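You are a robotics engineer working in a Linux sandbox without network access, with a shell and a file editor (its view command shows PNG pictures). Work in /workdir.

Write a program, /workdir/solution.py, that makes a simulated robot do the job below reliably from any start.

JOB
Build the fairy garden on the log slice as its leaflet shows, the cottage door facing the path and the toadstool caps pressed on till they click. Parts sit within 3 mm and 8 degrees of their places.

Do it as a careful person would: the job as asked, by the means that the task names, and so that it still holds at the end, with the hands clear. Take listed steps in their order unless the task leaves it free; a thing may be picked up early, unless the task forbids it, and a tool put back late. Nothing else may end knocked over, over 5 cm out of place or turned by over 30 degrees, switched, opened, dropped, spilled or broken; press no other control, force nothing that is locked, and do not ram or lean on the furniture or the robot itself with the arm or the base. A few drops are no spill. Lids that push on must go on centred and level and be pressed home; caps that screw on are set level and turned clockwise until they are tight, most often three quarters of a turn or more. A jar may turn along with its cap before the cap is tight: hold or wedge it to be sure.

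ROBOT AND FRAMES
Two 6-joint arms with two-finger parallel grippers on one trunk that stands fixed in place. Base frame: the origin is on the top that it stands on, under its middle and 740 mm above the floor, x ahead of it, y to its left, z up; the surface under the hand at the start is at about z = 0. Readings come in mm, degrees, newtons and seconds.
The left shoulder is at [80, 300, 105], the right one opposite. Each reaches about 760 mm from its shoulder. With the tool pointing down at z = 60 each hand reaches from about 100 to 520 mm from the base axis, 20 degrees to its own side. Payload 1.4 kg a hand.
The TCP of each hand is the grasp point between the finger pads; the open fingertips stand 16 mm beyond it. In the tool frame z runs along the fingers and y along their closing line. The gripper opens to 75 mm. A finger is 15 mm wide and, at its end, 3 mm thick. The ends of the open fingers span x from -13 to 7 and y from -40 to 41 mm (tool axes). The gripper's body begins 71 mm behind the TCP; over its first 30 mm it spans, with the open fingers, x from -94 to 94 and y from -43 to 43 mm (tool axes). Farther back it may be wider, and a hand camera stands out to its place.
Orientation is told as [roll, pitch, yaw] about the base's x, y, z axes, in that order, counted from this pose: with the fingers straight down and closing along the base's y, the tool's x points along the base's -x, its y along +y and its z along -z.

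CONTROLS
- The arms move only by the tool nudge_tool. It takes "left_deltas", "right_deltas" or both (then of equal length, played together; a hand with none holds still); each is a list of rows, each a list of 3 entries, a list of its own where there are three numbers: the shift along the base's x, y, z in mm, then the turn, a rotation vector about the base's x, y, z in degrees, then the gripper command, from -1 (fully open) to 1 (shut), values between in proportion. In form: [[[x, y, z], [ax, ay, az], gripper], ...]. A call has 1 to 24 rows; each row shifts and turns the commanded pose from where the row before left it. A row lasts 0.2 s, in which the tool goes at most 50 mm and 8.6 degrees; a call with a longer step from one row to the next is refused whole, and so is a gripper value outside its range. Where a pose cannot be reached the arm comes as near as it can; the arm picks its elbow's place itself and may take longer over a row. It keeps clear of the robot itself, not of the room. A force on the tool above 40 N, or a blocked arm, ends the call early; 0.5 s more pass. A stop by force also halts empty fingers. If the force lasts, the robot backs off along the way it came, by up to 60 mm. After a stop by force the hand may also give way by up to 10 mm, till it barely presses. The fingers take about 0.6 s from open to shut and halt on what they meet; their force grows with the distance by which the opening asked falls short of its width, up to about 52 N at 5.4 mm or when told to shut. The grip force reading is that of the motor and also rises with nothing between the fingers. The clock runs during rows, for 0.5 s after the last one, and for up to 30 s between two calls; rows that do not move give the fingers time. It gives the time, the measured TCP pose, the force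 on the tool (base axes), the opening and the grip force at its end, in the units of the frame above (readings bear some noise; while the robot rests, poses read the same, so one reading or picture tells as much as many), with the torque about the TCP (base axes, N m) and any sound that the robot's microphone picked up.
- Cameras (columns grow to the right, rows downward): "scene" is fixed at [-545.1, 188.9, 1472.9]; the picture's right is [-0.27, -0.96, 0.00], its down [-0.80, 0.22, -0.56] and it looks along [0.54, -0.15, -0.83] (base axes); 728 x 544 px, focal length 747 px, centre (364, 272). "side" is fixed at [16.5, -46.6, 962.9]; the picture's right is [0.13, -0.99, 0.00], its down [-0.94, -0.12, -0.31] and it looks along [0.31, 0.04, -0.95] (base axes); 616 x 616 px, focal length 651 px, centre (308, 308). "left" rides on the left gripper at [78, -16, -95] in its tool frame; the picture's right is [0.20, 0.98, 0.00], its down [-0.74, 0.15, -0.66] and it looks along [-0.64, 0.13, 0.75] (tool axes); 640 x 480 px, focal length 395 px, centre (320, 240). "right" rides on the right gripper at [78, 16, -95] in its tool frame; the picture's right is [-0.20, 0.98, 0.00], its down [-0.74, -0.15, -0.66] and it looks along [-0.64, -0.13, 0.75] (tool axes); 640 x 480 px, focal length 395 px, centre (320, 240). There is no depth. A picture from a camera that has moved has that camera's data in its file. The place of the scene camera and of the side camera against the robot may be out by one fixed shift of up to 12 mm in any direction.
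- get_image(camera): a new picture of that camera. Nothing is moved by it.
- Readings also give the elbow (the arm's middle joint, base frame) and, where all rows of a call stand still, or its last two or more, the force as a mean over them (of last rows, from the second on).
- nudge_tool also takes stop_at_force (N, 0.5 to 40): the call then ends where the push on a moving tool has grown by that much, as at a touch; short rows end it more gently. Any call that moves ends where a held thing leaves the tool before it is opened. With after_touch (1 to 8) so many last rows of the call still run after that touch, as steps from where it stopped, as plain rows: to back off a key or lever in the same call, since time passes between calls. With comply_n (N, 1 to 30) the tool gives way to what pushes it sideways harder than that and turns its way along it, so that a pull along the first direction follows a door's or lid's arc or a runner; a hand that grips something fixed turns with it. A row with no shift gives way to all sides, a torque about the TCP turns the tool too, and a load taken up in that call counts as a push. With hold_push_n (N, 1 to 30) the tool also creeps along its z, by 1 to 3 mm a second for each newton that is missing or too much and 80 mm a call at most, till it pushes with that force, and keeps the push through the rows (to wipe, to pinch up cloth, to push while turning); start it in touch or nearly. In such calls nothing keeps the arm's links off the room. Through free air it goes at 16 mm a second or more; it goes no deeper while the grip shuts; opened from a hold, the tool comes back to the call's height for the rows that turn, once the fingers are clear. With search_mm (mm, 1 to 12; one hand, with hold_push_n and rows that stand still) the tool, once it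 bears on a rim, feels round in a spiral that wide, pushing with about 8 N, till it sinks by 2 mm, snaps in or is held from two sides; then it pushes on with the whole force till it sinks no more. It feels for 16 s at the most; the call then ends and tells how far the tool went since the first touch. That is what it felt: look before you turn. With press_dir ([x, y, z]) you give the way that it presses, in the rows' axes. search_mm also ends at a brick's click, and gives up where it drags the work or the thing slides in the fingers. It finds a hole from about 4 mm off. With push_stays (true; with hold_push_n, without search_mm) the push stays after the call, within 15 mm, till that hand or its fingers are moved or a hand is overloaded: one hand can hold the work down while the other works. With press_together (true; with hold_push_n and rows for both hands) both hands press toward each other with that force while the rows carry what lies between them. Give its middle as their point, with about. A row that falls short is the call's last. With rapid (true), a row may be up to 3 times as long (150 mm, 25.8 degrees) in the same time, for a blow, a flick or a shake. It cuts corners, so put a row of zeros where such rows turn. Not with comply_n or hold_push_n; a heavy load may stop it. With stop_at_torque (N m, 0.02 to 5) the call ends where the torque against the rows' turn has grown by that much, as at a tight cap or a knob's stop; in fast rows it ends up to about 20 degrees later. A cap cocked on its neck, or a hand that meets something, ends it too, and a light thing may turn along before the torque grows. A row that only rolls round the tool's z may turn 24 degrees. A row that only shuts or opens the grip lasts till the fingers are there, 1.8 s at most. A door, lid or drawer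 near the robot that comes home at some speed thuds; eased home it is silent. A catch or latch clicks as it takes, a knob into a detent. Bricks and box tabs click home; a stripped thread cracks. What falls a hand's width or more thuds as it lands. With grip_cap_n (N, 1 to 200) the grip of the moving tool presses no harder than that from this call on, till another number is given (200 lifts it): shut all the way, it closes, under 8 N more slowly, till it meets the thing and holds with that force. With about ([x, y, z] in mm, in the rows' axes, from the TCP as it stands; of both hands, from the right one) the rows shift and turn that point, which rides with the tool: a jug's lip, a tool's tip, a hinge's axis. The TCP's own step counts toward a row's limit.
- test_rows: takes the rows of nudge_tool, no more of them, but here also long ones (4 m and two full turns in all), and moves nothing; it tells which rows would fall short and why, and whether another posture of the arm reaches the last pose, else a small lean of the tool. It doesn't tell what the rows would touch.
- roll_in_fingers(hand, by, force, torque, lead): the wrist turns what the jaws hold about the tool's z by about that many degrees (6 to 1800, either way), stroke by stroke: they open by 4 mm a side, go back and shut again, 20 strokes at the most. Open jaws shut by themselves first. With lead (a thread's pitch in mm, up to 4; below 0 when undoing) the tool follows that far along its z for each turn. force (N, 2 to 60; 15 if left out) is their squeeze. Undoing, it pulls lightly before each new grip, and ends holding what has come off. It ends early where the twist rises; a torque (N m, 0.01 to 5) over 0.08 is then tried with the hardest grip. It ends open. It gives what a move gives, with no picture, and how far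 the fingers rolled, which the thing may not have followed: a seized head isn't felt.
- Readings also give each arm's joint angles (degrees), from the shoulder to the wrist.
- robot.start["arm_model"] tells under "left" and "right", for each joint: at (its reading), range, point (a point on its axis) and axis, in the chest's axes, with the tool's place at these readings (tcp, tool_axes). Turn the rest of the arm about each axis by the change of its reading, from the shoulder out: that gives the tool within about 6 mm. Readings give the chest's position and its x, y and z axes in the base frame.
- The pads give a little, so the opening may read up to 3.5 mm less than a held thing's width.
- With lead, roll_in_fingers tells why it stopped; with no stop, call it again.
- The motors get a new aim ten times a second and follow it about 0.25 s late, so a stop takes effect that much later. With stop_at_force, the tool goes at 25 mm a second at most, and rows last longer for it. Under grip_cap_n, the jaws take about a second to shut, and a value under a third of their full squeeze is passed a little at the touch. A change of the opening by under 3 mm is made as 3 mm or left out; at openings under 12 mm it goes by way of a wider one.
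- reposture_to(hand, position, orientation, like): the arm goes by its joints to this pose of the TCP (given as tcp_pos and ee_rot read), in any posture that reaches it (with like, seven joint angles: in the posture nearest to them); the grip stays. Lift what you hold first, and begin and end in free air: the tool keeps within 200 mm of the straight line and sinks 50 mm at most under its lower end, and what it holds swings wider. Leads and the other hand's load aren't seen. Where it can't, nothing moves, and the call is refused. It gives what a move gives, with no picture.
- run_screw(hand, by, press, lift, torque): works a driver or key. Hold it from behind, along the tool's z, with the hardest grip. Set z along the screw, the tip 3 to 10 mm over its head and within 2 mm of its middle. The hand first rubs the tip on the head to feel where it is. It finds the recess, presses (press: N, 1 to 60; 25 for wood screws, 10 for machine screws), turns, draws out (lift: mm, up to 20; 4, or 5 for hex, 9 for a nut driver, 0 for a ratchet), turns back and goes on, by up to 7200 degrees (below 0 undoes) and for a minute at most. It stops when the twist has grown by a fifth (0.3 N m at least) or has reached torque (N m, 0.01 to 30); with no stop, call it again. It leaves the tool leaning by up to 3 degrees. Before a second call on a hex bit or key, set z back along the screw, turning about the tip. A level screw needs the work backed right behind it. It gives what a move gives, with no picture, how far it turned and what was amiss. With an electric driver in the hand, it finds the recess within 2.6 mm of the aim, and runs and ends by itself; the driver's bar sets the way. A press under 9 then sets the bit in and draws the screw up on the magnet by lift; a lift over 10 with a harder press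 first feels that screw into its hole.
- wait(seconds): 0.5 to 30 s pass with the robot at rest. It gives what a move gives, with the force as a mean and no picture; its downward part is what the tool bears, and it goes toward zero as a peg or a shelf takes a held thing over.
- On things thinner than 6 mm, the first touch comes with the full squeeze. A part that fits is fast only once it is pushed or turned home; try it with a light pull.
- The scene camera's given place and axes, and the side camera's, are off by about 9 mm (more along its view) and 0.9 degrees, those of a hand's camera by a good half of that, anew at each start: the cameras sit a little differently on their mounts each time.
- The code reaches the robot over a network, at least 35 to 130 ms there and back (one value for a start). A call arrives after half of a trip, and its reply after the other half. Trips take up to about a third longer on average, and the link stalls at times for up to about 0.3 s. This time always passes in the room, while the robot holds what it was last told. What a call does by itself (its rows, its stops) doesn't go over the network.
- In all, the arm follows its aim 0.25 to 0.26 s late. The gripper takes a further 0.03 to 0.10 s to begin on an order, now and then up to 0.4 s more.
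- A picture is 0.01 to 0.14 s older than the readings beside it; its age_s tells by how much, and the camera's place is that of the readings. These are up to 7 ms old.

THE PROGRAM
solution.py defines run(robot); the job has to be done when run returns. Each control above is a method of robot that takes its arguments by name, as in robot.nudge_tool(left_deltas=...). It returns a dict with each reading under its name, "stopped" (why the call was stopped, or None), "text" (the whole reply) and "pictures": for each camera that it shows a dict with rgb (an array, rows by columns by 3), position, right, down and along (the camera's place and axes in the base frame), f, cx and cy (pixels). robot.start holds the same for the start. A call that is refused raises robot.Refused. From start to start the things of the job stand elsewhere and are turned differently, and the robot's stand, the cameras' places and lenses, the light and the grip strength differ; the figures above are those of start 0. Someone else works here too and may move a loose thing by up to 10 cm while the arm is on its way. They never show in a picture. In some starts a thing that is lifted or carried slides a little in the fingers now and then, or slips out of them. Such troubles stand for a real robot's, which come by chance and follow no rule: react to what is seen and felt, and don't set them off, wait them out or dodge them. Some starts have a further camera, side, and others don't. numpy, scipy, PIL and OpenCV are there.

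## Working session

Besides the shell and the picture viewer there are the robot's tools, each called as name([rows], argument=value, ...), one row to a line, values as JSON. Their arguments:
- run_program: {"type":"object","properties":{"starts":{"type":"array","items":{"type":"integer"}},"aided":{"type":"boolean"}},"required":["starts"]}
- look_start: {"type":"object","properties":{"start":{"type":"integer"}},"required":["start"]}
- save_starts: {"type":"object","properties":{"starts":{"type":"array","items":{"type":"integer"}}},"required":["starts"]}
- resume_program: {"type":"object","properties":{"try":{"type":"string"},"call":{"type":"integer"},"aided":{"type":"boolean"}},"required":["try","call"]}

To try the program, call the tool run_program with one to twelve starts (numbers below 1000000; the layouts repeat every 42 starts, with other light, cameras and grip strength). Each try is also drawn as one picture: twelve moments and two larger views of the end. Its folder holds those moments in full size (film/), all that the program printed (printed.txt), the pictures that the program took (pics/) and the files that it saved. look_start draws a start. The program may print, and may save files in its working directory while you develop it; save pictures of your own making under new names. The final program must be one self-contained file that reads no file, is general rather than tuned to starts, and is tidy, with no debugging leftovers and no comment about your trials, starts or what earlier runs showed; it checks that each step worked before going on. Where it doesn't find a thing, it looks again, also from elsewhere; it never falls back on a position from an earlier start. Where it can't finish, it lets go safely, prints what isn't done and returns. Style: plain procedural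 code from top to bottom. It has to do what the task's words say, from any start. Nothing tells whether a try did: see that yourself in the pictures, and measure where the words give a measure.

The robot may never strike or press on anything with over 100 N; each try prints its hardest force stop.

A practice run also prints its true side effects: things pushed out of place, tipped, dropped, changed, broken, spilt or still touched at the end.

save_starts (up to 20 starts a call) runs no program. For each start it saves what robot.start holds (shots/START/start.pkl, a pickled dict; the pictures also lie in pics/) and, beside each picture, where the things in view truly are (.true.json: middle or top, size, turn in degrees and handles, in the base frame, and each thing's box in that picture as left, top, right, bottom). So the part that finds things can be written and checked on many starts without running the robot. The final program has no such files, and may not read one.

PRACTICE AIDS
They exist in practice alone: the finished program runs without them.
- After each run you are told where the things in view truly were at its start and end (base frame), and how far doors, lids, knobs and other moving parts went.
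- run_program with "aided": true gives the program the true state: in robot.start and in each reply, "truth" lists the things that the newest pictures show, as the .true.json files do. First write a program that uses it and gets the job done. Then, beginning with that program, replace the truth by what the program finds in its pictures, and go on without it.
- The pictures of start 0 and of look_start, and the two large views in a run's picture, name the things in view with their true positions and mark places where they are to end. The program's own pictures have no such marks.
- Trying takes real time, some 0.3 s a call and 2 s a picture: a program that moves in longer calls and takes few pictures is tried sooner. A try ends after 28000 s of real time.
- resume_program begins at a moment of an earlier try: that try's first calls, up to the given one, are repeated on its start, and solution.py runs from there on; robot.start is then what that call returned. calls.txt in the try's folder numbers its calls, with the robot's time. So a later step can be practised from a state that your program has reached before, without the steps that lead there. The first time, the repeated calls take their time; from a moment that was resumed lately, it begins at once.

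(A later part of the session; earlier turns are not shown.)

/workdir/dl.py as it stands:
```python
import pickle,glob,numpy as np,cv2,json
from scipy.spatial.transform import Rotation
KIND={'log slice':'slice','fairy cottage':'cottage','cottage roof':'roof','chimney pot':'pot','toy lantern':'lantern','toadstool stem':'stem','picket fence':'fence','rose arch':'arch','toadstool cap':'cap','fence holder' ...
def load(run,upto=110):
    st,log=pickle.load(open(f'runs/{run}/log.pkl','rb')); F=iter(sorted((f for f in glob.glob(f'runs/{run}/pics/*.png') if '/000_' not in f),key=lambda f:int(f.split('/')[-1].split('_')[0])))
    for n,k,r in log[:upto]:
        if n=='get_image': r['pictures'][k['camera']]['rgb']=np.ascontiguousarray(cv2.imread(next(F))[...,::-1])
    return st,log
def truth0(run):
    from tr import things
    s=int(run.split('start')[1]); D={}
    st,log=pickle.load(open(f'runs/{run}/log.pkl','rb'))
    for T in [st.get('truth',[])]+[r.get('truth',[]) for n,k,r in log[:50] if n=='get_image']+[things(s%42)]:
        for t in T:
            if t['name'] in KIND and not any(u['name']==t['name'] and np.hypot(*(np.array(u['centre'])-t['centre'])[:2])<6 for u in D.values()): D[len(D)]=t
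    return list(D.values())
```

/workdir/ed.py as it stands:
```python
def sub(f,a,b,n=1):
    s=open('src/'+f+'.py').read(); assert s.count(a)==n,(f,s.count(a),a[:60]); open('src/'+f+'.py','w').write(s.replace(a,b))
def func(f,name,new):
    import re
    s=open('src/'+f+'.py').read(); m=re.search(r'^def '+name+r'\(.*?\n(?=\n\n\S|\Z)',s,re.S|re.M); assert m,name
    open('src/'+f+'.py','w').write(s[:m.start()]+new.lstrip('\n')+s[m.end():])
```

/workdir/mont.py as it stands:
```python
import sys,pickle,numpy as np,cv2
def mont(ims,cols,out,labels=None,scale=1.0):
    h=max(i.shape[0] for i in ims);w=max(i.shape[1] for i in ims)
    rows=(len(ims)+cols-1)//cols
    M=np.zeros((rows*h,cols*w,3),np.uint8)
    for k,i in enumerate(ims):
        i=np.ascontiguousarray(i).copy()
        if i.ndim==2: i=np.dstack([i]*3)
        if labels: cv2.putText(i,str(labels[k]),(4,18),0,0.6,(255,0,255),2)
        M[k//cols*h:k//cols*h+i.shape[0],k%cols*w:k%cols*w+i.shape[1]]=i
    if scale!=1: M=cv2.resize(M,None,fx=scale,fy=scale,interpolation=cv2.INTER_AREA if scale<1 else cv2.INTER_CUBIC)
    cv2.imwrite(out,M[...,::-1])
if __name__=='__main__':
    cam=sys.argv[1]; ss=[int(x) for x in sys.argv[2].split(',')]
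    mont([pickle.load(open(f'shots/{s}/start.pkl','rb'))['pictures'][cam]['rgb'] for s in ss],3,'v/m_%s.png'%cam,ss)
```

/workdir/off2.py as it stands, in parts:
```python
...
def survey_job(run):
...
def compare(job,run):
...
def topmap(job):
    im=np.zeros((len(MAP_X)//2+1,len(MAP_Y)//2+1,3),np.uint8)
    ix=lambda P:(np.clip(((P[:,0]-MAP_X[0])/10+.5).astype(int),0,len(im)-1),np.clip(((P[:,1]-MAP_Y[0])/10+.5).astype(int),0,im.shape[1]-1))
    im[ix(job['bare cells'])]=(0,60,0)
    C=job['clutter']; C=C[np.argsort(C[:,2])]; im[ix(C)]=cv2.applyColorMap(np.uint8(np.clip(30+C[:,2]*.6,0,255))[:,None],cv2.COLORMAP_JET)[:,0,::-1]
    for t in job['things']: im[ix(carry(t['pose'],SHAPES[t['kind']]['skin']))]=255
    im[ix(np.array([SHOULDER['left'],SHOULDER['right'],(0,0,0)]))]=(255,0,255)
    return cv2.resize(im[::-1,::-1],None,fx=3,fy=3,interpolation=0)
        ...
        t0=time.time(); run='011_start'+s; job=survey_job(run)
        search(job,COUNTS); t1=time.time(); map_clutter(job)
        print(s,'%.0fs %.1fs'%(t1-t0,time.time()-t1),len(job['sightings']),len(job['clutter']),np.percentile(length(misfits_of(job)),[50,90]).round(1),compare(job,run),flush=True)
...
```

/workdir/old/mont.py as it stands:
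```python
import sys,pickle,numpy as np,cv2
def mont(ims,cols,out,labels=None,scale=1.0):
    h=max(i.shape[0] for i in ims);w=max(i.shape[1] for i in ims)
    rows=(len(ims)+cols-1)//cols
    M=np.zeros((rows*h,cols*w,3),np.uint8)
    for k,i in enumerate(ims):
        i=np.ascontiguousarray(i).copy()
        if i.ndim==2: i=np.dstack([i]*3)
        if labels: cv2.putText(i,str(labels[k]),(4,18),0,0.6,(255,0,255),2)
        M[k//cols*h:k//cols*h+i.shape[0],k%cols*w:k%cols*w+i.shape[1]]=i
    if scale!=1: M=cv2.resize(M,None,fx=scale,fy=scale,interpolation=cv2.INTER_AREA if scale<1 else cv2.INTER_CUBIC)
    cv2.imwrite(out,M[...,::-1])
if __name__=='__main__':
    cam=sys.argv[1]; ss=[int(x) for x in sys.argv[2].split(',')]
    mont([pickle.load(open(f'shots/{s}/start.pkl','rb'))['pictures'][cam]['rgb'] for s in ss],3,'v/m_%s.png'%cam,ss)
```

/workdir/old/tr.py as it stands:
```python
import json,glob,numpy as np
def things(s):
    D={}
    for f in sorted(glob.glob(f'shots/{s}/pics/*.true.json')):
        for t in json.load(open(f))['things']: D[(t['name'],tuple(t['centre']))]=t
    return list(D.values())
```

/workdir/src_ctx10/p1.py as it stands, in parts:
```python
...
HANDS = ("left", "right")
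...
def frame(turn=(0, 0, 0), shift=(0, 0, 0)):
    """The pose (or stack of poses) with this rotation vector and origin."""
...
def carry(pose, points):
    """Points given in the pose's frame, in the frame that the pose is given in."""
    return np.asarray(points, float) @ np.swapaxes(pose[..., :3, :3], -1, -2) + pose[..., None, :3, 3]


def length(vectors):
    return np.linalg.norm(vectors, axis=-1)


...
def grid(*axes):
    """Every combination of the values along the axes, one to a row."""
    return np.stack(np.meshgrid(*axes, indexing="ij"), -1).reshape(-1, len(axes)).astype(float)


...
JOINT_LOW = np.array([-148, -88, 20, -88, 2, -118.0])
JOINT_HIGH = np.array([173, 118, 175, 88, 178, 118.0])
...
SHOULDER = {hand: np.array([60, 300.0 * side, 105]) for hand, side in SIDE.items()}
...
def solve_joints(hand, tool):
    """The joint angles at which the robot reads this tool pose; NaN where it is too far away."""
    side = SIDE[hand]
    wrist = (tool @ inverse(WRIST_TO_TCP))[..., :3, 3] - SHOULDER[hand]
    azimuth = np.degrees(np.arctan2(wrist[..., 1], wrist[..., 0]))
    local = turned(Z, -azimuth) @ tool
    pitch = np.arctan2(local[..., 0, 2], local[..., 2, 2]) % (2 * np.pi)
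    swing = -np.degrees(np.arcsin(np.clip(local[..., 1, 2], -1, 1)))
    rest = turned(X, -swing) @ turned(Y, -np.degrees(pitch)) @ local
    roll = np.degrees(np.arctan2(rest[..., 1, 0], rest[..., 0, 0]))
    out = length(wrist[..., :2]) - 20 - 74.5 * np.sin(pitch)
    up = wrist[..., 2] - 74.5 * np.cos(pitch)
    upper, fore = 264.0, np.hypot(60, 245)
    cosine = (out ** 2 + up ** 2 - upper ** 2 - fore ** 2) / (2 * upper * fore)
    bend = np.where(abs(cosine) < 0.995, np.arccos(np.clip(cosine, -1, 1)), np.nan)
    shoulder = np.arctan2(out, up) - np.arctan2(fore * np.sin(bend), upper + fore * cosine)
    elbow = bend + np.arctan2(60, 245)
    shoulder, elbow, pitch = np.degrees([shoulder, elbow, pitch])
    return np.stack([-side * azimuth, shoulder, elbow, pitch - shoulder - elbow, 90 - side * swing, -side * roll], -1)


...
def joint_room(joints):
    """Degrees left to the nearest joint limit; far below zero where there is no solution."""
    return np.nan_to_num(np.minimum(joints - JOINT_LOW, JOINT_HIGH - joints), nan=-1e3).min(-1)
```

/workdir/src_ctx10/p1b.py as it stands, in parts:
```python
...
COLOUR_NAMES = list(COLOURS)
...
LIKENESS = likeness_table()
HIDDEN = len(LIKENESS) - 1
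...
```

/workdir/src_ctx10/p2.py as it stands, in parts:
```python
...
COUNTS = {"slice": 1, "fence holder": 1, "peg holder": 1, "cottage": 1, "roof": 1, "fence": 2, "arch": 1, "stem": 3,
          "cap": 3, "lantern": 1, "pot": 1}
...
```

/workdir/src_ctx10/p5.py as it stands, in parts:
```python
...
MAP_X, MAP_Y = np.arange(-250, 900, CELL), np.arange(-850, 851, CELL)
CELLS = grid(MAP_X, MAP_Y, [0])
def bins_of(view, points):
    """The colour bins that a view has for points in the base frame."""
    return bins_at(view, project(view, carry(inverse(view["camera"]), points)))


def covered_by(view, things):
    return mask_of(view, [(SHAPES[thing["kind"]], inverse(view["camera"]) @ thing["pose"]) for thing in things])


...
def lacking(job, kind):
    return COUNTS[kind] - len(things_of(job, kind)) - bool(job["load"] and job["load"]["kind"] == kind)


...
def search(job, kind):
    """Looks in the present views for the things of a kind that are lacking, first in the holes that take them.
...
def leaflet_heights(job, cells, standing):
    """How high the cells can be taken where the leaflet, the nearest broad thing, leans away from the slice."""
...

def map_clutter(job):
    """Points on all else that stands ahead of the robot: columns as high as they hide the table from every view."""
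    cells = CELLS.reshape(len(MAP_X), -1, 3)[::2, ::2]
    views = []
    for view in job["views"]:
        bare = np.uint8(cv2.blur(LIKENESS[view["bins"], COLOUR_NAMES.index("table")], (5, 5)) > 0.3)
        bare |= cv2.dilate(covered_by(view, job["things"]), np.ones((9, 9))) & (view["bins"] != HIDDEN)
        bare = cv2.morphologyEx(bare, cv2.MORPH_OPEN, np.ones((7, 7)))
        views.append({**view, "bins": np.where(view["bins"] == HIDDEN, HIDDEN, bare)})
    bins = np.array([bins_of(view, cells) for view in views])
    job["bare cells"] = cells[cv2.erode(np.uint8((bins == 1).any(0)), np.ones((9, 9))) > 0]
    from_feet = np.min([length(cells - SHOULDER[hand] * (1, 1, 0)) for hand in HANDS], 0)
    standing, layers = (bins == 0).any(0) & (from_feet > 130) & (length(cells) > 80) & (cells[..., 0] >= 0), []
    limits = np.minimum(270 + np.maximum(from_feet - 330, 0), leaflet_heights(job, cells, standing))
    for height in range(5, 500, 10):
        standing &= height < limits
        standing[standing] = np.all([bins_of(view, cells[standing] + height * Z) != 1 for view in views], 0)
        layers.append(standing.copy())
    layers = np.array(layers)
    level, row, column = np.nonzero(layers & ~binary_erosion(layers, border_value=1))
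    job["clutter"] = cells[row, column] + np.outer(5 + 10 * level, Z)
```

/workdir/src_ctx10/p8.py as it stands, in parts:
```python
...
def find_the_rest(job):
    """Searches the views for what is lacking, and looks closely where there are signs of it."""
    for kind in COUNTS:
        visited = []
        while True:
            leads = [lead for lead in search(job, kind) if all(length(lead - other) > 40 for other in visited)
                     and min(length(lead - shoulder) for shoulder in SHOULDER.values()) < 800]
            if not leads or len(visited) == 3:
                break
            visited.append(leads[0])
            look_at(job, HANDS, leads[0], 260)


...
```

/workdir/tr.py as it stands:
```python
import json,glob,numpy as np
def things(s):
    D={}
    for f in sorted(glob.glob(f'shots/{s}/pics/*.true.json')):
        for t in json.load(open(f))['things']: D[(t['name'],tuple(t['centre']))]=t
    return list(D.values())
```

View /workdir/runs/026_start700040/film/11_731s.png

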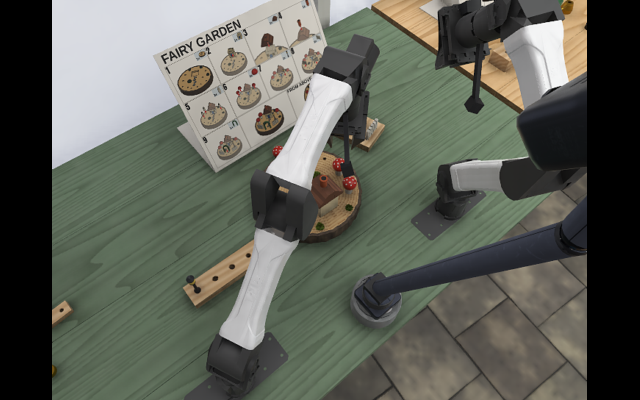

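```bash
cd /workdir; python - <<'E'
from ed import *
sub('p1','''    """The joint angles at which the robot reads this tool pose; NaN where it is too far away."""''','''    """The joint angles at which the robot reads this tool pose; where it is too far away, the elbow is past its end."""''')
sub('p1','''    cosine = (out ** 2 + up ** 2 - upper ** 2 - fore ** 2) / (2 * upper * fore)
    bend = np.where(abs(cosine) < 0.995, np.arccos(np.clip(cosine, -1, 1)), np.nan)
    shoulder = np.arctan2(out, up) - np.arctan2(fore * np.sin(bend), upper + fore * cosine)
''','''    bend = np.arccos(np.clip((out ** 2 + up ** 2 - upper ** 2 - fore ** 2) / (2 * upper * fore), -1, 1))
    shoulder = np.arctan2(out, up) - np.arctan2(fore * np.sin(bend), upper + fore * np.cos(bend))
''')
sub('p1','''    """Degrees left to the nearest joint limit; far below zero where there is no solution."""
    return np.nan_to_num(np.minimum(joints - JOINT_LOW, JOINT_HIGH - joints), nan=-1e3).min(-1)''','''    """Degrees left to the nearest joint limit."""
    return np.minimum(joints - JOINT_LOW, JOINT_HIGH - joints).min(-1)''')
func('p5','map_clutter','''
def map_clutter(job):
    """Points on all else that stands ahead of the robot: columns as high as no view shows the table through them."""
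    cells = CELLS.reshape(len(MAP_X), -1, 3)[::2, ::2]
    views = []
    for view in job["views"]:
        bare = np.uint8(cv2.blur(LIKENESS[view["bins"], COLOUR_NAMES.index("table")], (5, 5)) > 0.3)
        bare |= cv2.dilate(covered_by(view, job["things"]), np.ones((9, 9))) & (view["bins"] != HIDDEN)
        views.append({**view, "bins": cv2.morphologyEx(bare, cv2.MORPH_OPEN, np.ones((7, 7))) & (view["bins"] != HIDDEN)})
    bare = np.any([bins_of(view, cells) for view in views], 0)
    job["bare cells"] = cells[cv2.erode(np.uint8(bare), np.ones((9, 9))) > 0]
    from_feet = np.min([length(cells - SHOULDER[hand] * (1, 1, 0)) for hand in HANDS], 0)
    standing, layers = ~bare & (from_feet > 130) & (length(cells) > 80) & (cells[..., 0] >= 0), []
    limits = np.minimum(270 + np.maximum(from_feet - 330, 0), leaflet_heights(job, cells, standing))
    for height in range(5, 500, 10):
        standing &= height < limits
        standing[standing] = ~np.any([bins_of(view, cells[standing] + height * Z) for view in views], 0)
        layers.append(standing.copy())
    layers = np.array(layers)
    level, row, column = np.nonzero(layers & ~binary_erosion(layers, border_value=1))
    job["clutter"] = cells[row, column] + np.outer(5 + 10 * level, Z)
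''')
sub('p8','''    for kind in COUNTS:
        search(job, kind)
    if lacking(job, "slice"):''','''    for kind in [*COUNTS, "slice"]:
        search(job, kind)
    if lacking(job, "slice"):''')
E
cat > t25.py <<'E'
import off2; from off2 import *
from tr import things
off2.VERB=False
ims=[];names=[]
for run in sys.argv[1:]:
    f=f'v/sj_{run}.pkl'
    if os.path.exists(f): job=pickle.load(open(f,'rb'))
    else:
        job=survey_job(run)
        for k in [*COUNTS,'slice']: search(job,k)
        job['robot']=None; pickle.dump(job,open(f,'wb'))
    map_clutter(job); s=int(run.split('start')[1])%42
    L=[t for t in things(s) if 'leaflet' in t['name']]; im=topmap(job); out=None
    if L:
        t=L[0]; g=grid(np.linspace(-210,210,22),np.linspace(0,1,14))
        P=carry(frame(t['yaw']*Z,(*t['centre'][:2],0)),np.c_[g[:,0],-96.5+134*g[:,1],265*g[:,1]])
        C=job['clutter']; d=[length((C[C[:,2]>p[2]-10]-p)[:,:2]).min(initial=999) for p in P]
        # columns are hollow: a point is inside if the clutter has a top above it nearby
        out=np.round(np.max(np.reshape(d,(22,14)),0))
        for p in P[(g[:,1]==0)|(g[:,1]==1)]: cv2.circle(im,(int(im.shape[1]-3*((p[1]-MAP_Y[0])/10+.5)),int(im.shape[0]-3*((p[0]-MAP_X[0])/10+.5))),1,(255,0,255),-1)
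    print(run,compare(job,run),out,flush=True); ims.append(im); names.append(s)
mont(ims,3,'v/a.png',names,1)
E
ls -d runs/02[2-6]_* | tr '\n' ' '; python t25.py 026_start700040 $(ls -d runs/026_start8400* | sed 's/runs.//')
```

```text
runs/022_start420003 runs/022_start420004 runs/022_start420008 runs/022_start420012 runs/022_start420013 runs/022_start420015 runs/022_start420016 runs/022_start420018 runs/022_start420019 runs/022_start420021 runs/022_start420027 runs/022_start420035 runs/026_start420004 runs/026_start420012 runs/026_start420021 runs/026_start700040 runs/026_start840000 runs/026_start840001 runs/026_start840002 runs/026_start840005 runs/026_start840006 runs/026_start840007 runs/026_start840013 runs/026_start840015 026_start700040 ['gauge 4.2 -0.16 err 0.8/1.8'] None
026_start840000 ['gauge 11.8 0.20 err 0.4/2.5', 'FALSE peg holder [85. 33. 10.]'] [11.  6.  7.  7.  6.  8. 10.  9.  8.  7.  6. 11. 17. 24.]
026_start840001 ['gauge 6.8 0.47 err 0.5/1.2', 'FALSE peg holder [409. 326.  10.]'] [12. 13. 12. 11. 12. 12. 11. 10. 11. 10.  6.  6. 10. 18.]
026_start840002 ['gauge 5.8 0.29 err 0.6/1.0', 'FALSE peg holder [137. -31.  10.]'] None
026_start840005 ['gauge 7.7 -0.23 err 0.5/1.4', 'OFF cottage d0.9 tilt 0/0 dyaw -179 z 30'] None
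026_start840006 ['gauge 3.2 0.02 err 0.4/0.7'] None
026_start840007 ['gauge 4.8 -0.83 err 0.8/1.6', 'MISS toadstool stem [382.0, 160.0, 24.0]', 'OFF cottage d0.9 tilt 0/0 dyaw -179 z 30'] None
026_start840013 ['gauge 6.0 0.76 err 0.6/1.2', 'FALSE peg holder [230. 133.  10.]'] None
026_start840015 ['gauge 6.6 -0.00 err 0.6/1.3', 'FALSE peg holder [178. 150.  10.]'] None
```

View /workdir/v/a.png

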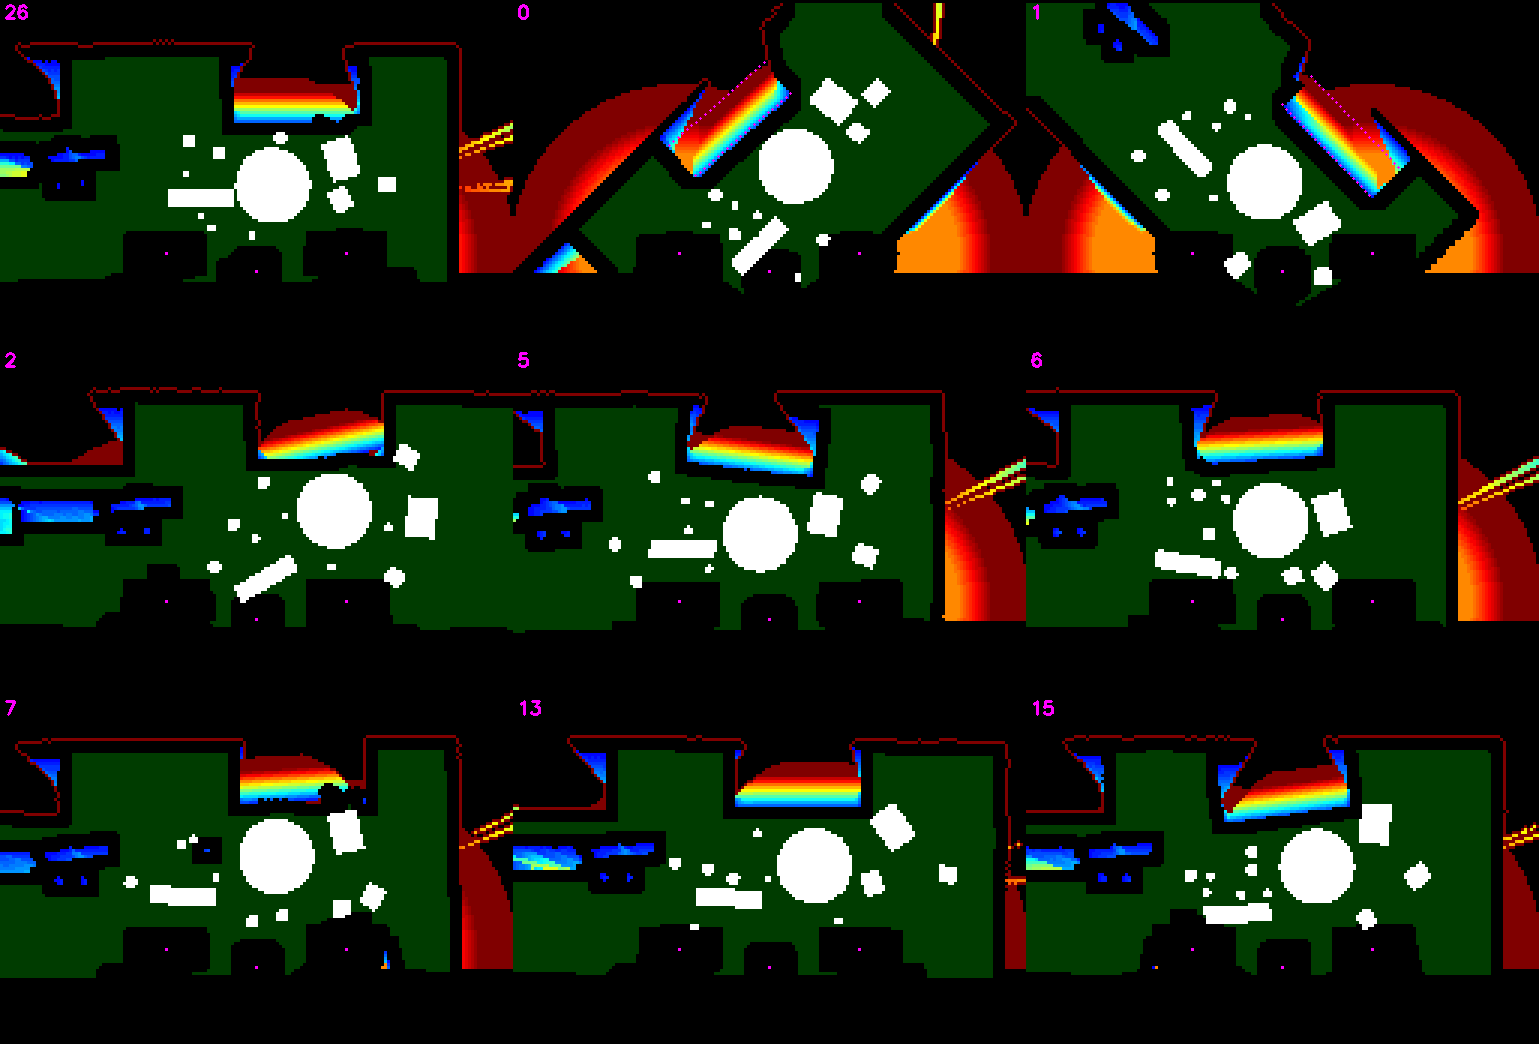

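```bash
cd /workdir; grep -n "slipped" runs/026_start840002/say.txt | head; awk '/====== cap/{c++} c>=5' runs/026_start840002/say.txt | cut -c1-260 | head -120
```

```text
385:532 572s SETBACK the cap slipped out of the fingers
492 539s ====== cap (76, 52, 66, 0)
492 539s plan [455.71, -22.94, 9.5] right 0.87 32 18.0 [0.0, 0.0, 0.0] True
495 541s travel right [[36.0, 26.0, 64.0, 71.0, 99.0, 48.0], [36.0, 46.0, 53.0, 68.0, 102.0, 48.0]]
499 546s observe cap 0.67 0.83 1.0 140 [0.05, -0.02, -1.64, -0.93, -0.36, -0.36]
503 549s observe cap 0.61 0.78 1.0 153 [-0.01, -0.31, -0.27, -0.33, 0.06, -0.18]
506 552s gripped cap 32 30.4 [0.26, 0.19, 0.05, 2.03, -1.26, 3.56]
510 555s follow [0.41, 0.92, 0.91, 0.92, 0.91]
510 555s load cap 0.92 129 [-0.04, 0.05, 0.01, -1.18, -0.1, 1.05] 30.4
510 555s ====== cap (76, 52, 66, 0)
513 555s travel right [[36.0, 25.0, 64.0, 71.0, 99.0, 50.0], [-1.0, 4.0, 83.0, 66.0, 87.0, -0.0], [-5.0, 11.0, 90.0, 60.0, 86.0, -8.0]]
518 563s follow [0.71, 0.81, 0.82, 0.82, 0.81]
518 563s load cap 0.81 129 [-0.05, 1.4, 0.02, -0.43, -0.03, 0.38] 30.4
518 563s observe slice 0.0 0 0.28 0 None
518 563s stand-ins [('cottage', 52, np.float64(0.19), [-0.7, -1.6, -1.3]), ('roof', 308, np.float64(0.26), [2.8, -1.2, 0.4]), ('pot', 215, np.float64(0.81), [0.1, -0.6, -0.2]), ('stem', 171, np.float64(0.54), [-0.4, -0.4, 0.8])]
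518 563s line up [-2.14, 1.04, 33.06] 10.27
522 566s follow [0.79, 0.81, 0.79, 0.8, 0.78]
522 566s load cap 0.79 129 [0.0, 0.0, 0.0, 0.0, -0.0, 0.0] 30.4
522 566s observe slice 0.0 0 0.3 0 None
522 566s stand-ins [('cottage', 160, np.float64(0.2), [0.2, -0.7, 0.1]), ('roof', 258, np.float64(0.48), [-1.6, -1.5, 1.9]), ('pot', 45, np.float64(0.78), [-0.0, -0.4, -1.8]), ('stem', 98, np.float64(0.49), [-0.2, -0.1, 1.0])]
522 566s line up [2.6, 0.28, -3.43] 2.86
526 568s follow [0.76, 0.81, 0.77, 0.77, 0.75]
526 568s load cap 0.76 129 [0.0, -0.0, 0.0, 0.0, -0.0, -0.0] 30.4
526 568s observe slice 0.0 0 0.28 0 None
526 568s stand-ins [('cottage', 142, np.float64(0.29), [0.1, 0.2, -0.0]), ('roof', 261, np.float64(0.49), [-1.4, -0.4, 1.6]), ('pot', 48, np.float64(0.87), [-0.2, 0.3, -0.3]), ('stem', 80, np.float64(0.55), [-0.3, 0.6, 1.1])]
526 568s line up [-0.14, -0.54, -2.44] 0.99
530 571s follow [0.77, 0.78, 0.76, 0.77, 0.74]
530 571s load cap 0.77 129 [-0.0, 0.0, 0.0, 0.0, -0.0, 0.0] 30.4
530 571s observe slice 0.0 0 0.3 0 None
530 571s stand-ins [('cottage', 145, np.float64(0.24), [0.3, -0.3, 0.2]), ('roof', 269, np.float64(0.43), [-1.1, -0.9, 2.0]), ('pot', 85, np.float64(0.89), [0.7, 0.2, 0.1]), ('stem', 97, np.float64(0.46), [-0.2, 0.0, 1.3])]
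530 571s line up [-0.4, -0.18, -0.83] 0.54
532 572s SETBACK the cap slipped out of the fingers
535 575s travel right [[-26.0, 14.0, 93.0, 70.0, 67.0, 49.0]]
539 580s travel right [[13.0, -0.0, 96.0, 74.0, 108.0, -90.0]]
545 591s travel right [[33.0, -9.0, 124.0, 55.0, 129.0, -105.0]]
548 595s stock pot 0.62 [(0.71, 0.99)]
548 595s stock cap 0.4 [(0.46, 1.0)]
548 595s stock cap 0.33 [(0.48, 0.32)]
548 595s stock stem 0.11 [(0.1, 1.0), (0.1, 1.0), (0.12, 1.0)]
550 595s travel right [[11.0, -22.0, 110.0, 54.0, 117.0, -19.0], [-37.0, -24.0, 142.0, 31.0, 51.0, 108.0]]
556 612s stock stem 0.11 [(0.1, 1.0), (0.12, 1.0), (0.1, 1.0), (0.12, 1.0)]
557 612s travel right [[-26.0, -4.0, 115.0, 55.0, 66.0, 107.0]]
560 615s stock stem 0.08 [(0.1, 1.0), (0.0, 1.0), (0.12, 1.0), (0.1, 1.0)]
560 615s stock arch 0.62 [(0.69, 0.39), (0.76, 0.47)]
560 615s stock slice 0.5 [(0.55, 0.53), (0.56, 0.77), (0.5, 0.43), (0.49, 0.36)]
560 615s stock fence holder 0.62 [(0.78, 0.3), (0.75, 0.36)]
560 615s stem [(0.35, 417.0, -333.0), (0.0, 420.0, -187.0), (0.0, 366.0, -176.0)]
560 615s stem [(0.58, 326.0, -269.0), (0.54, 804.0, 3.0), (0.5, 539.0, -219.0), (0.48, 545.0, -374.0), (0.47, 545.0, -307.0), (0.35, 623.0, -444.0)]
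560 615s choose [0.08, 0.0, 0.01, -0.02, 0.01] [[0.0, 0.0, 0.0], [63.0, -83.0, -78.0], [78.0, 60.0, 57.0], [30.0, -114.0, -108.0], [91.0, 24.0, 23.0]]
560 615s confirm stem [326.38, -268.75, 61.5] 0.02 [0.02, 0.01, -0.0, 0.15]
560 615s choose [0.14, 0.16, 0.15, 0.17, 0.15] [[54.0, 93.0, 89.0], [84.0, -48.0, -46.0], [0.0, 0.0, 0.0], [63.0, -83.0, -78.0], [78.0, 60.0, 57.0]]
560 615s confirm stem [810.31, 13.05, 8.0] 0.16 [0.18]
560 615s choose [0.13, 0.13, 0.08, 0.07] [[0.0, -131.0, -124.0], [93.0, 0.0, 0.0], [88.0, 36.0, 34.0], [43.0, -104.0, -99.0]]
560 615s confirm stem [540.98, -193.79, 8.0] 0.14 [0.15, 0.15]
560 615s choose [0.16, 0.14, 0.08, 0.13, 0.08] [[0.0, -131.0, -124.0], [93.0, 0.0, 0.0], [88.0, 36.0, 34.0], [0.0, 0.0, 0.0], [43.0, -104.0, -99.0]]
560 615s confirm stem [545.42, -350.82, 8.0] 0.12 [0.12, 0.14, 0.12]
560 615s choose [0.14, 0.12, 0.08, 0.07, 0.1] [[93.0, 0.0, 0.0], [16.0, 123.0, 116.0], [88.0, -36.0, -34.0], [54.0, 93.0, 89.0], [0.0, 0.0, 0.0]]
560 615s confirm stem [545.32, -330.19, 8.0] 0.14 [0.16, 0.18, 0.11]
560 615s choose [0.12, 0.11, 0.1, 0.03, 0.03] [[0.0, 0.0, 0.0], [63.0, -83.0, -78.0], [78.0, 60.0, 57.0], [92.0, 12.0, 12.0], [16.0, -123.0, -116.0]]
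560 615s confirm stem [623.41, -444.46, 23.5] 0.07 [0.08]
562 615s travel right [[-9.0, -5.0, 101.0, 54.0, 78.0, 113.0], [8.0, 7.0, 91.0, 55.0, 81.0, 107.0]]
566 622s stem [(0.35, 417.0, -333.0), (0.0, 420.0, -187.0), (0.0, 366.0, -176.0)]
566 622s stem [(0.54, 804.0, 3.0), (0.51, 538.0, -200.0), (0.5, 541.0, -230.0), (0.47, 553.0, -379.0), (0.46, 547.0, -304.0), (0.32, 780.0, -753.0)]
566 622s choose [0.15, 0.14, 0.15, 0.18, 0.15] [[54.0, 93.0, 89.0], [84.0, -48.0, -46.0], [0.0, 0.0, 0.0], [63.0, -83.0, -78.0], [78.0, 60.0, 57.0]]
566 622s confirm stem [809.67, 11.39, 8.0] 0.17 [0.19]
566 622s choose [0.13, 0.14, 0.12, 0.08, 0.07] [[0.0, -131.0, -124.0], [93.0, 0.0, 0.0], [0.0, 0.0, 0.0], [43.0, 104.0, 99.0], [71.0, -71.0, -68.0]]
566 622s confirm stem [540.26, -165.33, 8.0] 0.14 [0.12, 0.2, 0.13]
566 622s choose [0.13, 0.11, 0.1, 0.07] [[0.0, -131.0, -124.0], [92.0, 12.0, 12.0], [0.0, 0.0, 0.0], [84.0, 48.0, 46.0]]
566 622s confirm stem [540.96, -206.41, 8.0] 0.13 [0.13, 0.14, 0.15]
566 622s choose [0.17, 0.14, 0.13, 0.08, 0.07] [[16.0, -123.0, -116.0], [92.0, 12.0, 12.0], [0.0, 0.0, 0.0], [84.0, 48.0, 46.0], [54.0, -93.0, -89.0]]
566 622s confirm stem [546.78, -356.01, 8.0] 0.16 [0.14, 0.18, 0.19, 0.14]
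566 622s choose [0.13, 0.11, 0.12, 0.07, 0.07] [[93.0, 0.0, 0.0], [0.0, -131.0, -124.0], [0.0, 0.0, 0.0], [43.0, 104.0, 99.0], [88.0, -36.0, -34.0]]
566 622s confirm stem [547.24, -327.84, 8.0] 0.14 [0.13, 0.21, 0.13, 0.13]
568 622s travel right [[-25.0, 16.0, 78.0, 66.0, 67.0, 58.0], [-25.0, 34.0, 73.0, 62.0, 59.0, 58.0]]
572 630s stem [(0.35, 418.0, -333.0), (0.0, 420.0, -187.0), (0.0, 366.0, -176.0)]
572 630s stem [(0.51, 539.0, -198.0), (0.5, 805.0, 4.0), (0.49, 541.0, -229.0), (0.49, 544.0, -300.0), (0.48, 555.0, -387.0), (0.32, 780.0, -753.0)]
572 630s choose [0.12, 0.15, 0.12, 0.06] [[0.0, -131.0, -124.0], [93.0, 0.0, 0.0], [0.0, 0.0, 0.0], [63.0, 83.0, 78.0]]
572 630s confirm stem [539.85, -166.9, 8.0] 0.15 [0.14, 0.17, 0.16]
572 630s choose [0.13, 0.16, 0.16, 0.18, 0.16] [[54.0, 93.0, 89.0], [84.0, -48.0, -46.0], [0.0, 0.0, 0.0], [63.0, -83.0, -78.0], [78.0, 60.0, 57.0]]
572 630s confirm stem [810.96, 14.07, 8.0] 0.17 [0.2]
572 630s choose [0.13, 0.11, 0.11, 0.05] [[0.0, -131.0, -124.0], [92.0, 12.0, 12.0], [0.0, 0.0, 0.0], [91.0, -24.0, -23.0]]
572 630s confirm stem [541.17, -205.61, 8.0] 0.14 [0.16, 0.11, 0.16]
572 630s choose [0.15, 0.13, 0.13, 0.09, 0.09] [[93.0, 0.0, 0.0], [16.0, 123.0, 116.0], [0.0, 0.0, 0.0], [54.0, 93.0, 89.0], [88.0, -36.0, -34.0]]
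572 630s confirm stem [544.13, -323.78, 8.0] 0.16 [0.19, 0.19, 0.19, 0.13, 0.14]
572 630s choose [0.14, 0.14, 0.13, 0.08, 0.08] [[16.0, -123.0, -116.0], [93.0, 0.0, 0.0], [0.0, 0.0, 0.0], [88.0, 36.0, 34.0], [63.0, -83.0, -78.0]]
572 630s confirm stem [545.84, -366.86, 8.0] 0.14 [0.14, 0.13, 0.2, 0.15, 0.13]
573 630s travel right [[-32.0, 23.0, 82.0, 82.0, 57.0, 54.0]]
576 635s stem [(0.27, 418.0, -333.0), (0.0, 420.0, -187.0), (0.0, 366.0, -175.0)]
576 635s stem [(0.6, 327.0, -269.0), (0.51, 539.0, -198.0), (0.5, 805.0, 4.0), (0.48, 545.0, -342.0), (0.47, 553.0, -387.0), (0.32, 780.0, -753.0)]
576 635s choose [0.08, 0.01, 0.01, 0.01, -0.02] [[0.0, 0.0, 0.0], [78.0, 60.0, 57.0], [63.0, -83.0, -78.0], [91.0, 24.0, 23.0], [30.0, -114.0, -108.0]]
576 635s confirm stem [327.14, -268.91, 61.5] 0.01 [0.03, 0.02, 0.0, -0.0, 0.02, 0.12]
576 635s choose [0.12, 0.15, 0.13, 0.06] [[0.0, -131.0, -124.0], [93.0, 0.0, 0.0], [0.0, 0.0, 0.0], [63.0, 83.0, 78.0]]
576 635s confirm stem [540.26, -170.36, 8.0] 0.13 [0.12, 0.16, 0.14]
576 635s choose [0.14, 0.16, 0.15, 0.16, 0.15] [[54.0, 93.0, 89.0], [84.0, -48.0, -46.0], [0.0, 0.0, 0.0], [63.0, -83.0, -78.0], [78.0, 60.0, 57.0]]
576 635s confirm stem [810.96, 14.07, 8.0] 0.18 [0.2]
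576 635s choose [0.12, 0.13, 0.09, 0.1, 0.08] [[0.0, -131.0, -124.0], [93.0, 0.0, 0.0], [43.0, 104.0, 99.0], [88.0, -36.0, -34.0], [71.0, -71.0, -68.0]]
576 635s confirm stem [544.13, -323.78, 8.0] 0.15 [0.2, 0.12, 0.14, 0.19, 0.11, 0.14]
576 635s choose [0.13, 0.12, 0.07, 0.12, 0.07] [[16.0, -123.0, -116.0], [93.0, 0.0, 0.0], [88.0, 36.0, 34.0], [0.0, 0.0, 0.0], [63.0, -83.0, -78.0]]
576 635s confirm stem [547.36, -364.43, 8.0] 0.15 [0.14, 0.16, 0.14, 0.18, 0.19, 0.13]
576 635s cap [(0.75, 422.0, -186.0), (0.72, 365.0, -174.0), (0.63, 426.0, -337.0)]
576 635s confirm cap [427.78, -334.47, 75.5] 0.43 [0.5, 0.34, 0.53, 0.38, 0.36, 0.5, 0.49]
576 635s ====== stem (76, 52, 27, 0)
577 635s travel right [[-20.0, -35.0, 95.0, 80.0, 90.0, 0.0]]
579 642s travel left [[-19.0, -38.0, 91.0, 82.0, 76.0, 77.0]]
616 696s travel right [[-4.0, -38.0, 91.0, 82.0, 74.0, 83.0]]
651 748s stem [(0.73, 422.0, -334.0), (0.07, 420.0, -187.0), (0.06, 365.0, -175.0)]
651 748s confirm stem [420.93, -333.43, 50.5] 0.4 [0.7, 0.45, 0.0, 0.39, 0.39, 0.44]
651 748s found [('slice', [363.0, -260.0, 26.0]), ('fence holder', [339.0, -550.0, 10.0]), ('peg holder', [137.0, -31.0, 10.0]), ('fence', [296.0, -547.0, 32.0]), ('fence', [339.0, -550.0, 32.0]), ('arch', [383.0, -554.0, 50.0]), ('lantern', [93.0, 41.0, 49.0]
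651 748s ====== cap (76, 52, 66, 0)
651 748s plan [427.75, -334.47, 75.5] right 1.21 32 -6.0 [0.0, 0.0, 0.0] True
653 751s travel right [[-14.0, 17.0, 86.0, 75.0, 83.0, 103.0]]
656 758s observe cap 0.4 0.59 1.0 130 [-0.02, -0.06, -0.01, -2.71, -1.07, 0.51]
660 761s observe cap 0.35 0.53 1.0 153 [-0.02, 0.05, -0.12, -2.62, -0.66, 1.6]
663 763s gripped cap 32 30.8 [0.19, -0.15, -0.14, -2.14, -0.65, 1.63]
667 767s follow [0.3, 0.55, 0.47, 0.47, 0.47]
667 767s load cap 0.55 133 [0.04, -0.12, 0.01, 0.59, -0.2, 0.52] 30.8
667 767s ====== cap (76, 52, 66, 0)
668 767s travel right [[-15.0, 15.0, 88.0, 75.0, 82.0, 103.0]]
672 770s follow [0.46, 0.47, 0.5, 0.49, 0.45]
672 770s load cap 0.46 132 [0.0, 0.0, 0.0, 0.0, -0.0, 0.0] 30.8
672 770s observe slice 0.57 0.67 0.26 248 [0.24, -0.09, 0.12, -0.14, 0.3, 0.03]
```

View /workdir/runs/026_start840002/film.png

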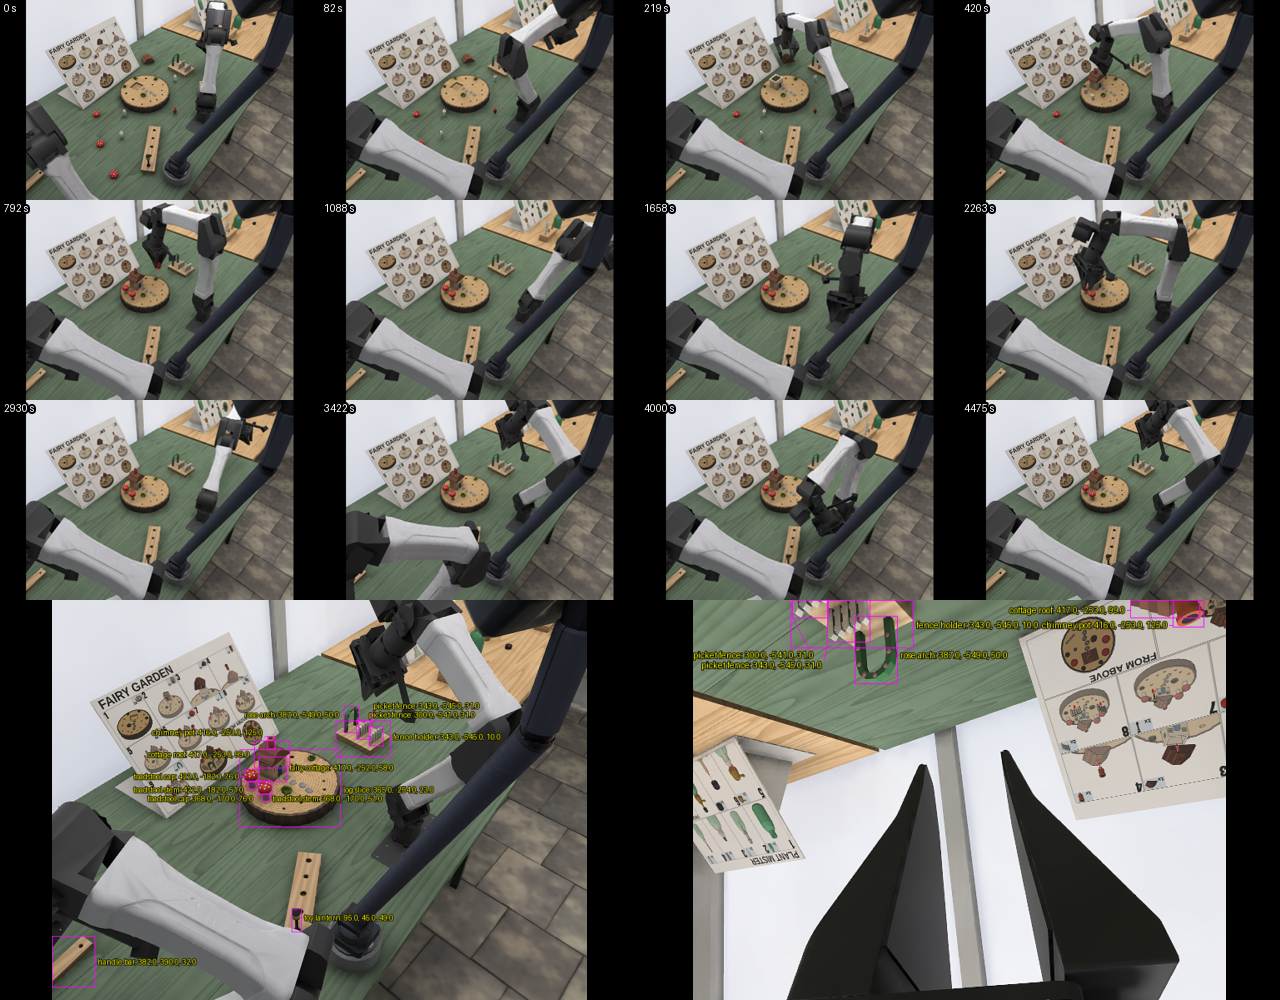

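```bash
cd /workdir; awk '$1>=672 && $1<900' runs/026_start840002/say.txt | grep -v "choose\|confirm stem\|travel" | cut -c1-230 | head -75; python - <<'E'
import pickle,glob,os,cv2
from mont import mont
run='026_start840002'
st,log=pickle.load(open(f'runs/{run}/log.pkl','rb'))
F=sorted((f for f in glob.glob(f'runs/{run}/pics/*.png') if '/000_' not in f),key=lambda f:int(os.path.basename(f).split('_')[0]))
D=dict(zip([i+1 for i,e in enumerate(log) if e[0]=='get_image'],F))
idx=[i for i in D if 529<=i<=560 or 656<=i<=690][:12]
mont([cv2.imread(D[i])[...,::-1] for i in idx],4,'v/a.png',idx,.62)
for i in range(530,534): print(i,log[i-1][0],log[i-1][2].get('right_tcp_pos'),log[i-1][2].get('right_grip_width'),log[i-1][2].get('right_contact_force'))
E
```

```text
672 770s follow [0.46, 0.47, 0.5, 0.49, 0.45]
672 770s load cap 0.46 132 [0.0, 0.0, 0.0, 0.0, -0.0, 0.0] 30.8
672 770s observe slice 0.57 0.67 0.26 248 [0.24, -0.09, 0.12, -0.14, 0.3, 0.03]
672 770s line up [0.58, -0.26, 28.99] 8.75
676 773s follow [0.51, 0.52, 0.48, 0.45, 0.49]
676 773s load cap 0.51 132 [0.0, 0.0, 0.0, 0.0, -0.0, 0.0] 30.8
676 773s observe slice 0.56 0.69 0.25 210 [0.19, -0.08, 0.16, -0.24, -0.02, 0.61]
676 773s line up [-1.32, -0.05, 1.05] 1.41
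680 776s follow [0.46, 0.48, 0.45, 0.46, 0.46]
680 776s load cap 0.46 132 [0.0, 0.0, 0.0, 0.0, -0.0, 0.0] 30.8
680 776s observe slice 0.58 0.72 0.24 197 [0.1, -0.01, 0.17, 0.05, 0.67, 0.26]
680 776s line up [0.15, -0.25, 0.84] 0.42
682 777s lowered [3.5, -1.02, 5.11] [0.2, -1.5, 2.4]
683 779s press 6.0 [0.7, -0.8, 4.3]
684 780s pressed [2.53, -1.71, -3.1] [0.1, 0.8, -0.4]
685 781s press 6.0 [0.3, -0.7, 3.9]
686 782s SETBACK a move of the right hand ended early: stopped in row 1 (right hand): the force on the tool passed its limit at 40 N (the readings are from after the stop); the commanded pose is now the measured one
702 803s stock pot 0.45 [(0.39, 0.89), (0.57, 0.99)]
702 803s stock cap 0.46 [(0.47, 1.0), (0.57, 0.53)]
702 803s stock stem -0.0 [(-0.0, 1.0), (-0.0, 1.0), (-0.0, 0.99)]
702 803s stock slice 0.58 [(0.61, 0.76), (0.6, 0.4), (0.68, 0.58)]
702 803s stem [(0.0, 420.0, -187.0), (0.0, 366.0, -175.0), (-0.0, 418.0, -333.0)]
702 803s stem [(0.55, 309.0, -263.0), (0.54, 541.0, -228.0), (0.54, 539.0, -217.0), (0.54, 379.0, -271.0), (0.48, 546.0, -306.0), (0.47, 549.0, -349.0)]
710 820s stem [(0.0, 420.0, -187.0), (0.0, 366.0, -175.0), (-0.0, 418.0, -333.0)]
710 820s stem [(0.55, 309.0, -263.0), (0.55, 539.0, -217.0), (0.54, 541.0, -228.0), (0.54, 379.0, -271.0), (0.47, 549.0, -349.0), (0.4, 703.0, -511.0)]
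716 827s stem [(0.18, 366.0, -174.0), (0.0, 420.0, -187.0), (-0.0, 418.0, -333.0)]
716 827s stem [(0.56, 308.0, -262.0), (0.55, 379.0, -271.0), (0.52, 541.0, -232.0), (0.47, 549.0, -349.0), (0.4, 703.0, -511.0), (0.33, 720.0, -384.0)]
722 834s stem [(0.18, 366.0, -173.0), (0.0, 420.0, -187.0), (-0.0, 418.0, -333.0)]
722 834s stem [(0.56, 308.0, -262.0), (0.52, 541.0, -232.0), (0.48, 545.0, -340.0), (0.46, 555.0, -393.0), (0.4, 703.0, -511.0), (0.34, 724.0, -383.0)]
722 834s ====== stem (76, 52, 27, 0)
729 846s follow [0.19, 0.22, 0.24, 0.27, 0.21]
729 846s load cap 0.46 87 [0.63, -2.58, 0.25, -3.51, -2.79, -2.73] 22.9
738 854s observe cap 0.25 0.45 0.93 128 [0.05, -0.01, 0.59, -4.21, 23.37, 1.79]
738 854s SETBACK the cap isn't where it was
754 875s stock cap 0.4 [(0.64, 1.0), (0.58, 1.0), (0.03, 1.0)]
754 875s stem [(0.0, 420.0, -187.0), (0.0, 366.0, -175.0), (0.0, 418.0, -333.0)]
754 875s stem [(0.4, -78.0, -827.0), (0.4, -73.0, -384.0), (0.39, -77.0, -499.0), (0.38, -73.0, -496.0), (0.28, -201.0, -627.0), (0.24, -112.0, -495.0)]
758 881s stem [(0.0, 420.0, -187.0), (0.0, 366.0, -175.0), (0.0, 418.0, -333.0)]
758 881s stem [(0.4, -78.0, -827.0), (0.32, -74.0, -529.0), (0.3, -75.0, -304.0), (0.29, -311.0, -370.0), (0.28, -201.0, -627.0), (0.25, -169.0, -309.0)]
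767 904s stem [(0.0, 420.0, -187.0), (0.0, 366.0, -175.0), (0.0, 418.0, -333.0)]
767 904s stem [(0.4, -78.0, -827.0), (0.33, 34.0, -211.0), (0.31, -87.0, -134.0), (0.28, -201.0, -627.0), (0.25, -169.0, -309.0), (0.22, -152.0, -167.0)]
773 909s stem [(0.0, 420.0, -187.0), (0.0, 366.0, -175.0), (0.0, 418.0, -333.0)]
773 909s stem [(0.69, 21.0, -49.0), (0.4, -78.0, -827.0), (0.38, 20.0, -211.0), (0.36, 19.0, -211.0), (0.31, -87.0, -134.0), (0.25, -169.0, -309.0)]
773 909s ====== stem (76, 52, 27, 0)
849 1022s stem [(0.01, 418.0, -335.0), (0.0, 365.0, -174.0), (0.0, 420.0, -187.0)]
849 1022s stem [(0.76, 64.0, -875.0), (0.74, 65.0, -874.0), (0.72, -21.0, -46.0), (0.71, 43.0, 27.0), (0.54, -82.0, 5.0), (0.49, 545.0, -389.0)]
849 1022s found [('slice', [363.0, -259.0, 26.0]), ('fence holder', [339.0, -550.0, 10.0]), ('peg holder', [137.0, -31.0, 10.0]), ('fence', [295.0, -547.0, 32.0]), ('fence', [339.0, -550.0, 32.0]), ('arch', [383.0, -554.0, 50.0]),
849 1022s ====== stem (76, 52, 27, 0)
849 1022s plan [87.65, -873.77, 8.0] right 10.52 15 -31.68 [22.0, 0.0, 0.0] True
855 1043s observe stem 0.64 0.9 0.98 163 [-0.02, -0.05, -0.28, -0.89, 1.42, -0.06]
859 1046s observe stem 0.66 0.87 0.97 198 [0.05, -0.11, 0.01, 0.02, 0.13, -0.81]
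862 1049s heard : thud, thud, thud
862 1049s gripped stem 15 0.0 [0.11, -0.14, -0.02, -1.68, -0.16, 0.04]
863 1051s SETBACK the fingers didn't shut on the stem as they should
883 1084s stock cap 0.51 [(0.65, 0.54)]
883 1084s stock stem 0.06 [(0.05, 1.0), (0.07, 1.0), (0.07, 1.0)]
883 1084s stem [(0.0, 420.0, -187.0), (0.0, 366.0, -175.0), (0.0, 418.0, -333.0)]
883 1084s stem [(0.49, -77.0, -819.0), (0.39, -77.0, -812.0), (0.33, -85.0, -766.0), (0.3, -130.0, -799.0)]
887 1088s stem [(0.0, 420.0, -187.0), (0.0, 366.0, -175.0), (0.0, 418.0, -333.0)]
887 1088s stem [(0.51, -86.0, -685.0), (0.47, -74.0, -729.0), (0.41, -118.0, -560.0), (0.33, -117.0, -622.0), (0.24, -200.0, -644.0), (0.19, -189.0, -729.0)]
891 1092s stem [(0.0, 420.0, -187.0), (0.0, 366.0, -175.0), (0.0, 418.0, -333.0)]
891 1092s stem [(0.42, -119.0, -560.0), (0.37, -81.0, -697.0), (0.33, -81.0, -710.0), (0.25, -155.0, -591.0), (0.23, -255.0, -625.0), (0.19, -200.0, -644.0)]
899 1108s stem [(0.0, 420.0, -187.0), (0.0, 366.0, -175.0), (0.0, 418.0, -333.0)]
899 1108s stem [(0.37, -81.0, -654.0), (0.36, -81.0, -710.0), (0.34, -141.0, -435.0), (0.28, 53.0, -402.0), (0.2, -200.0, -644.0), (0.16, -155.0, -590.0)]
899 1108s ====== stem (76, 52, 27, 0)
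530 get_image None None None
531 test_rows None None None
532 nudge_tool [420.7, -331.1, 105.8] 0.0 [0.1, -0.3, 0.6]
533 test_rows None None None
```

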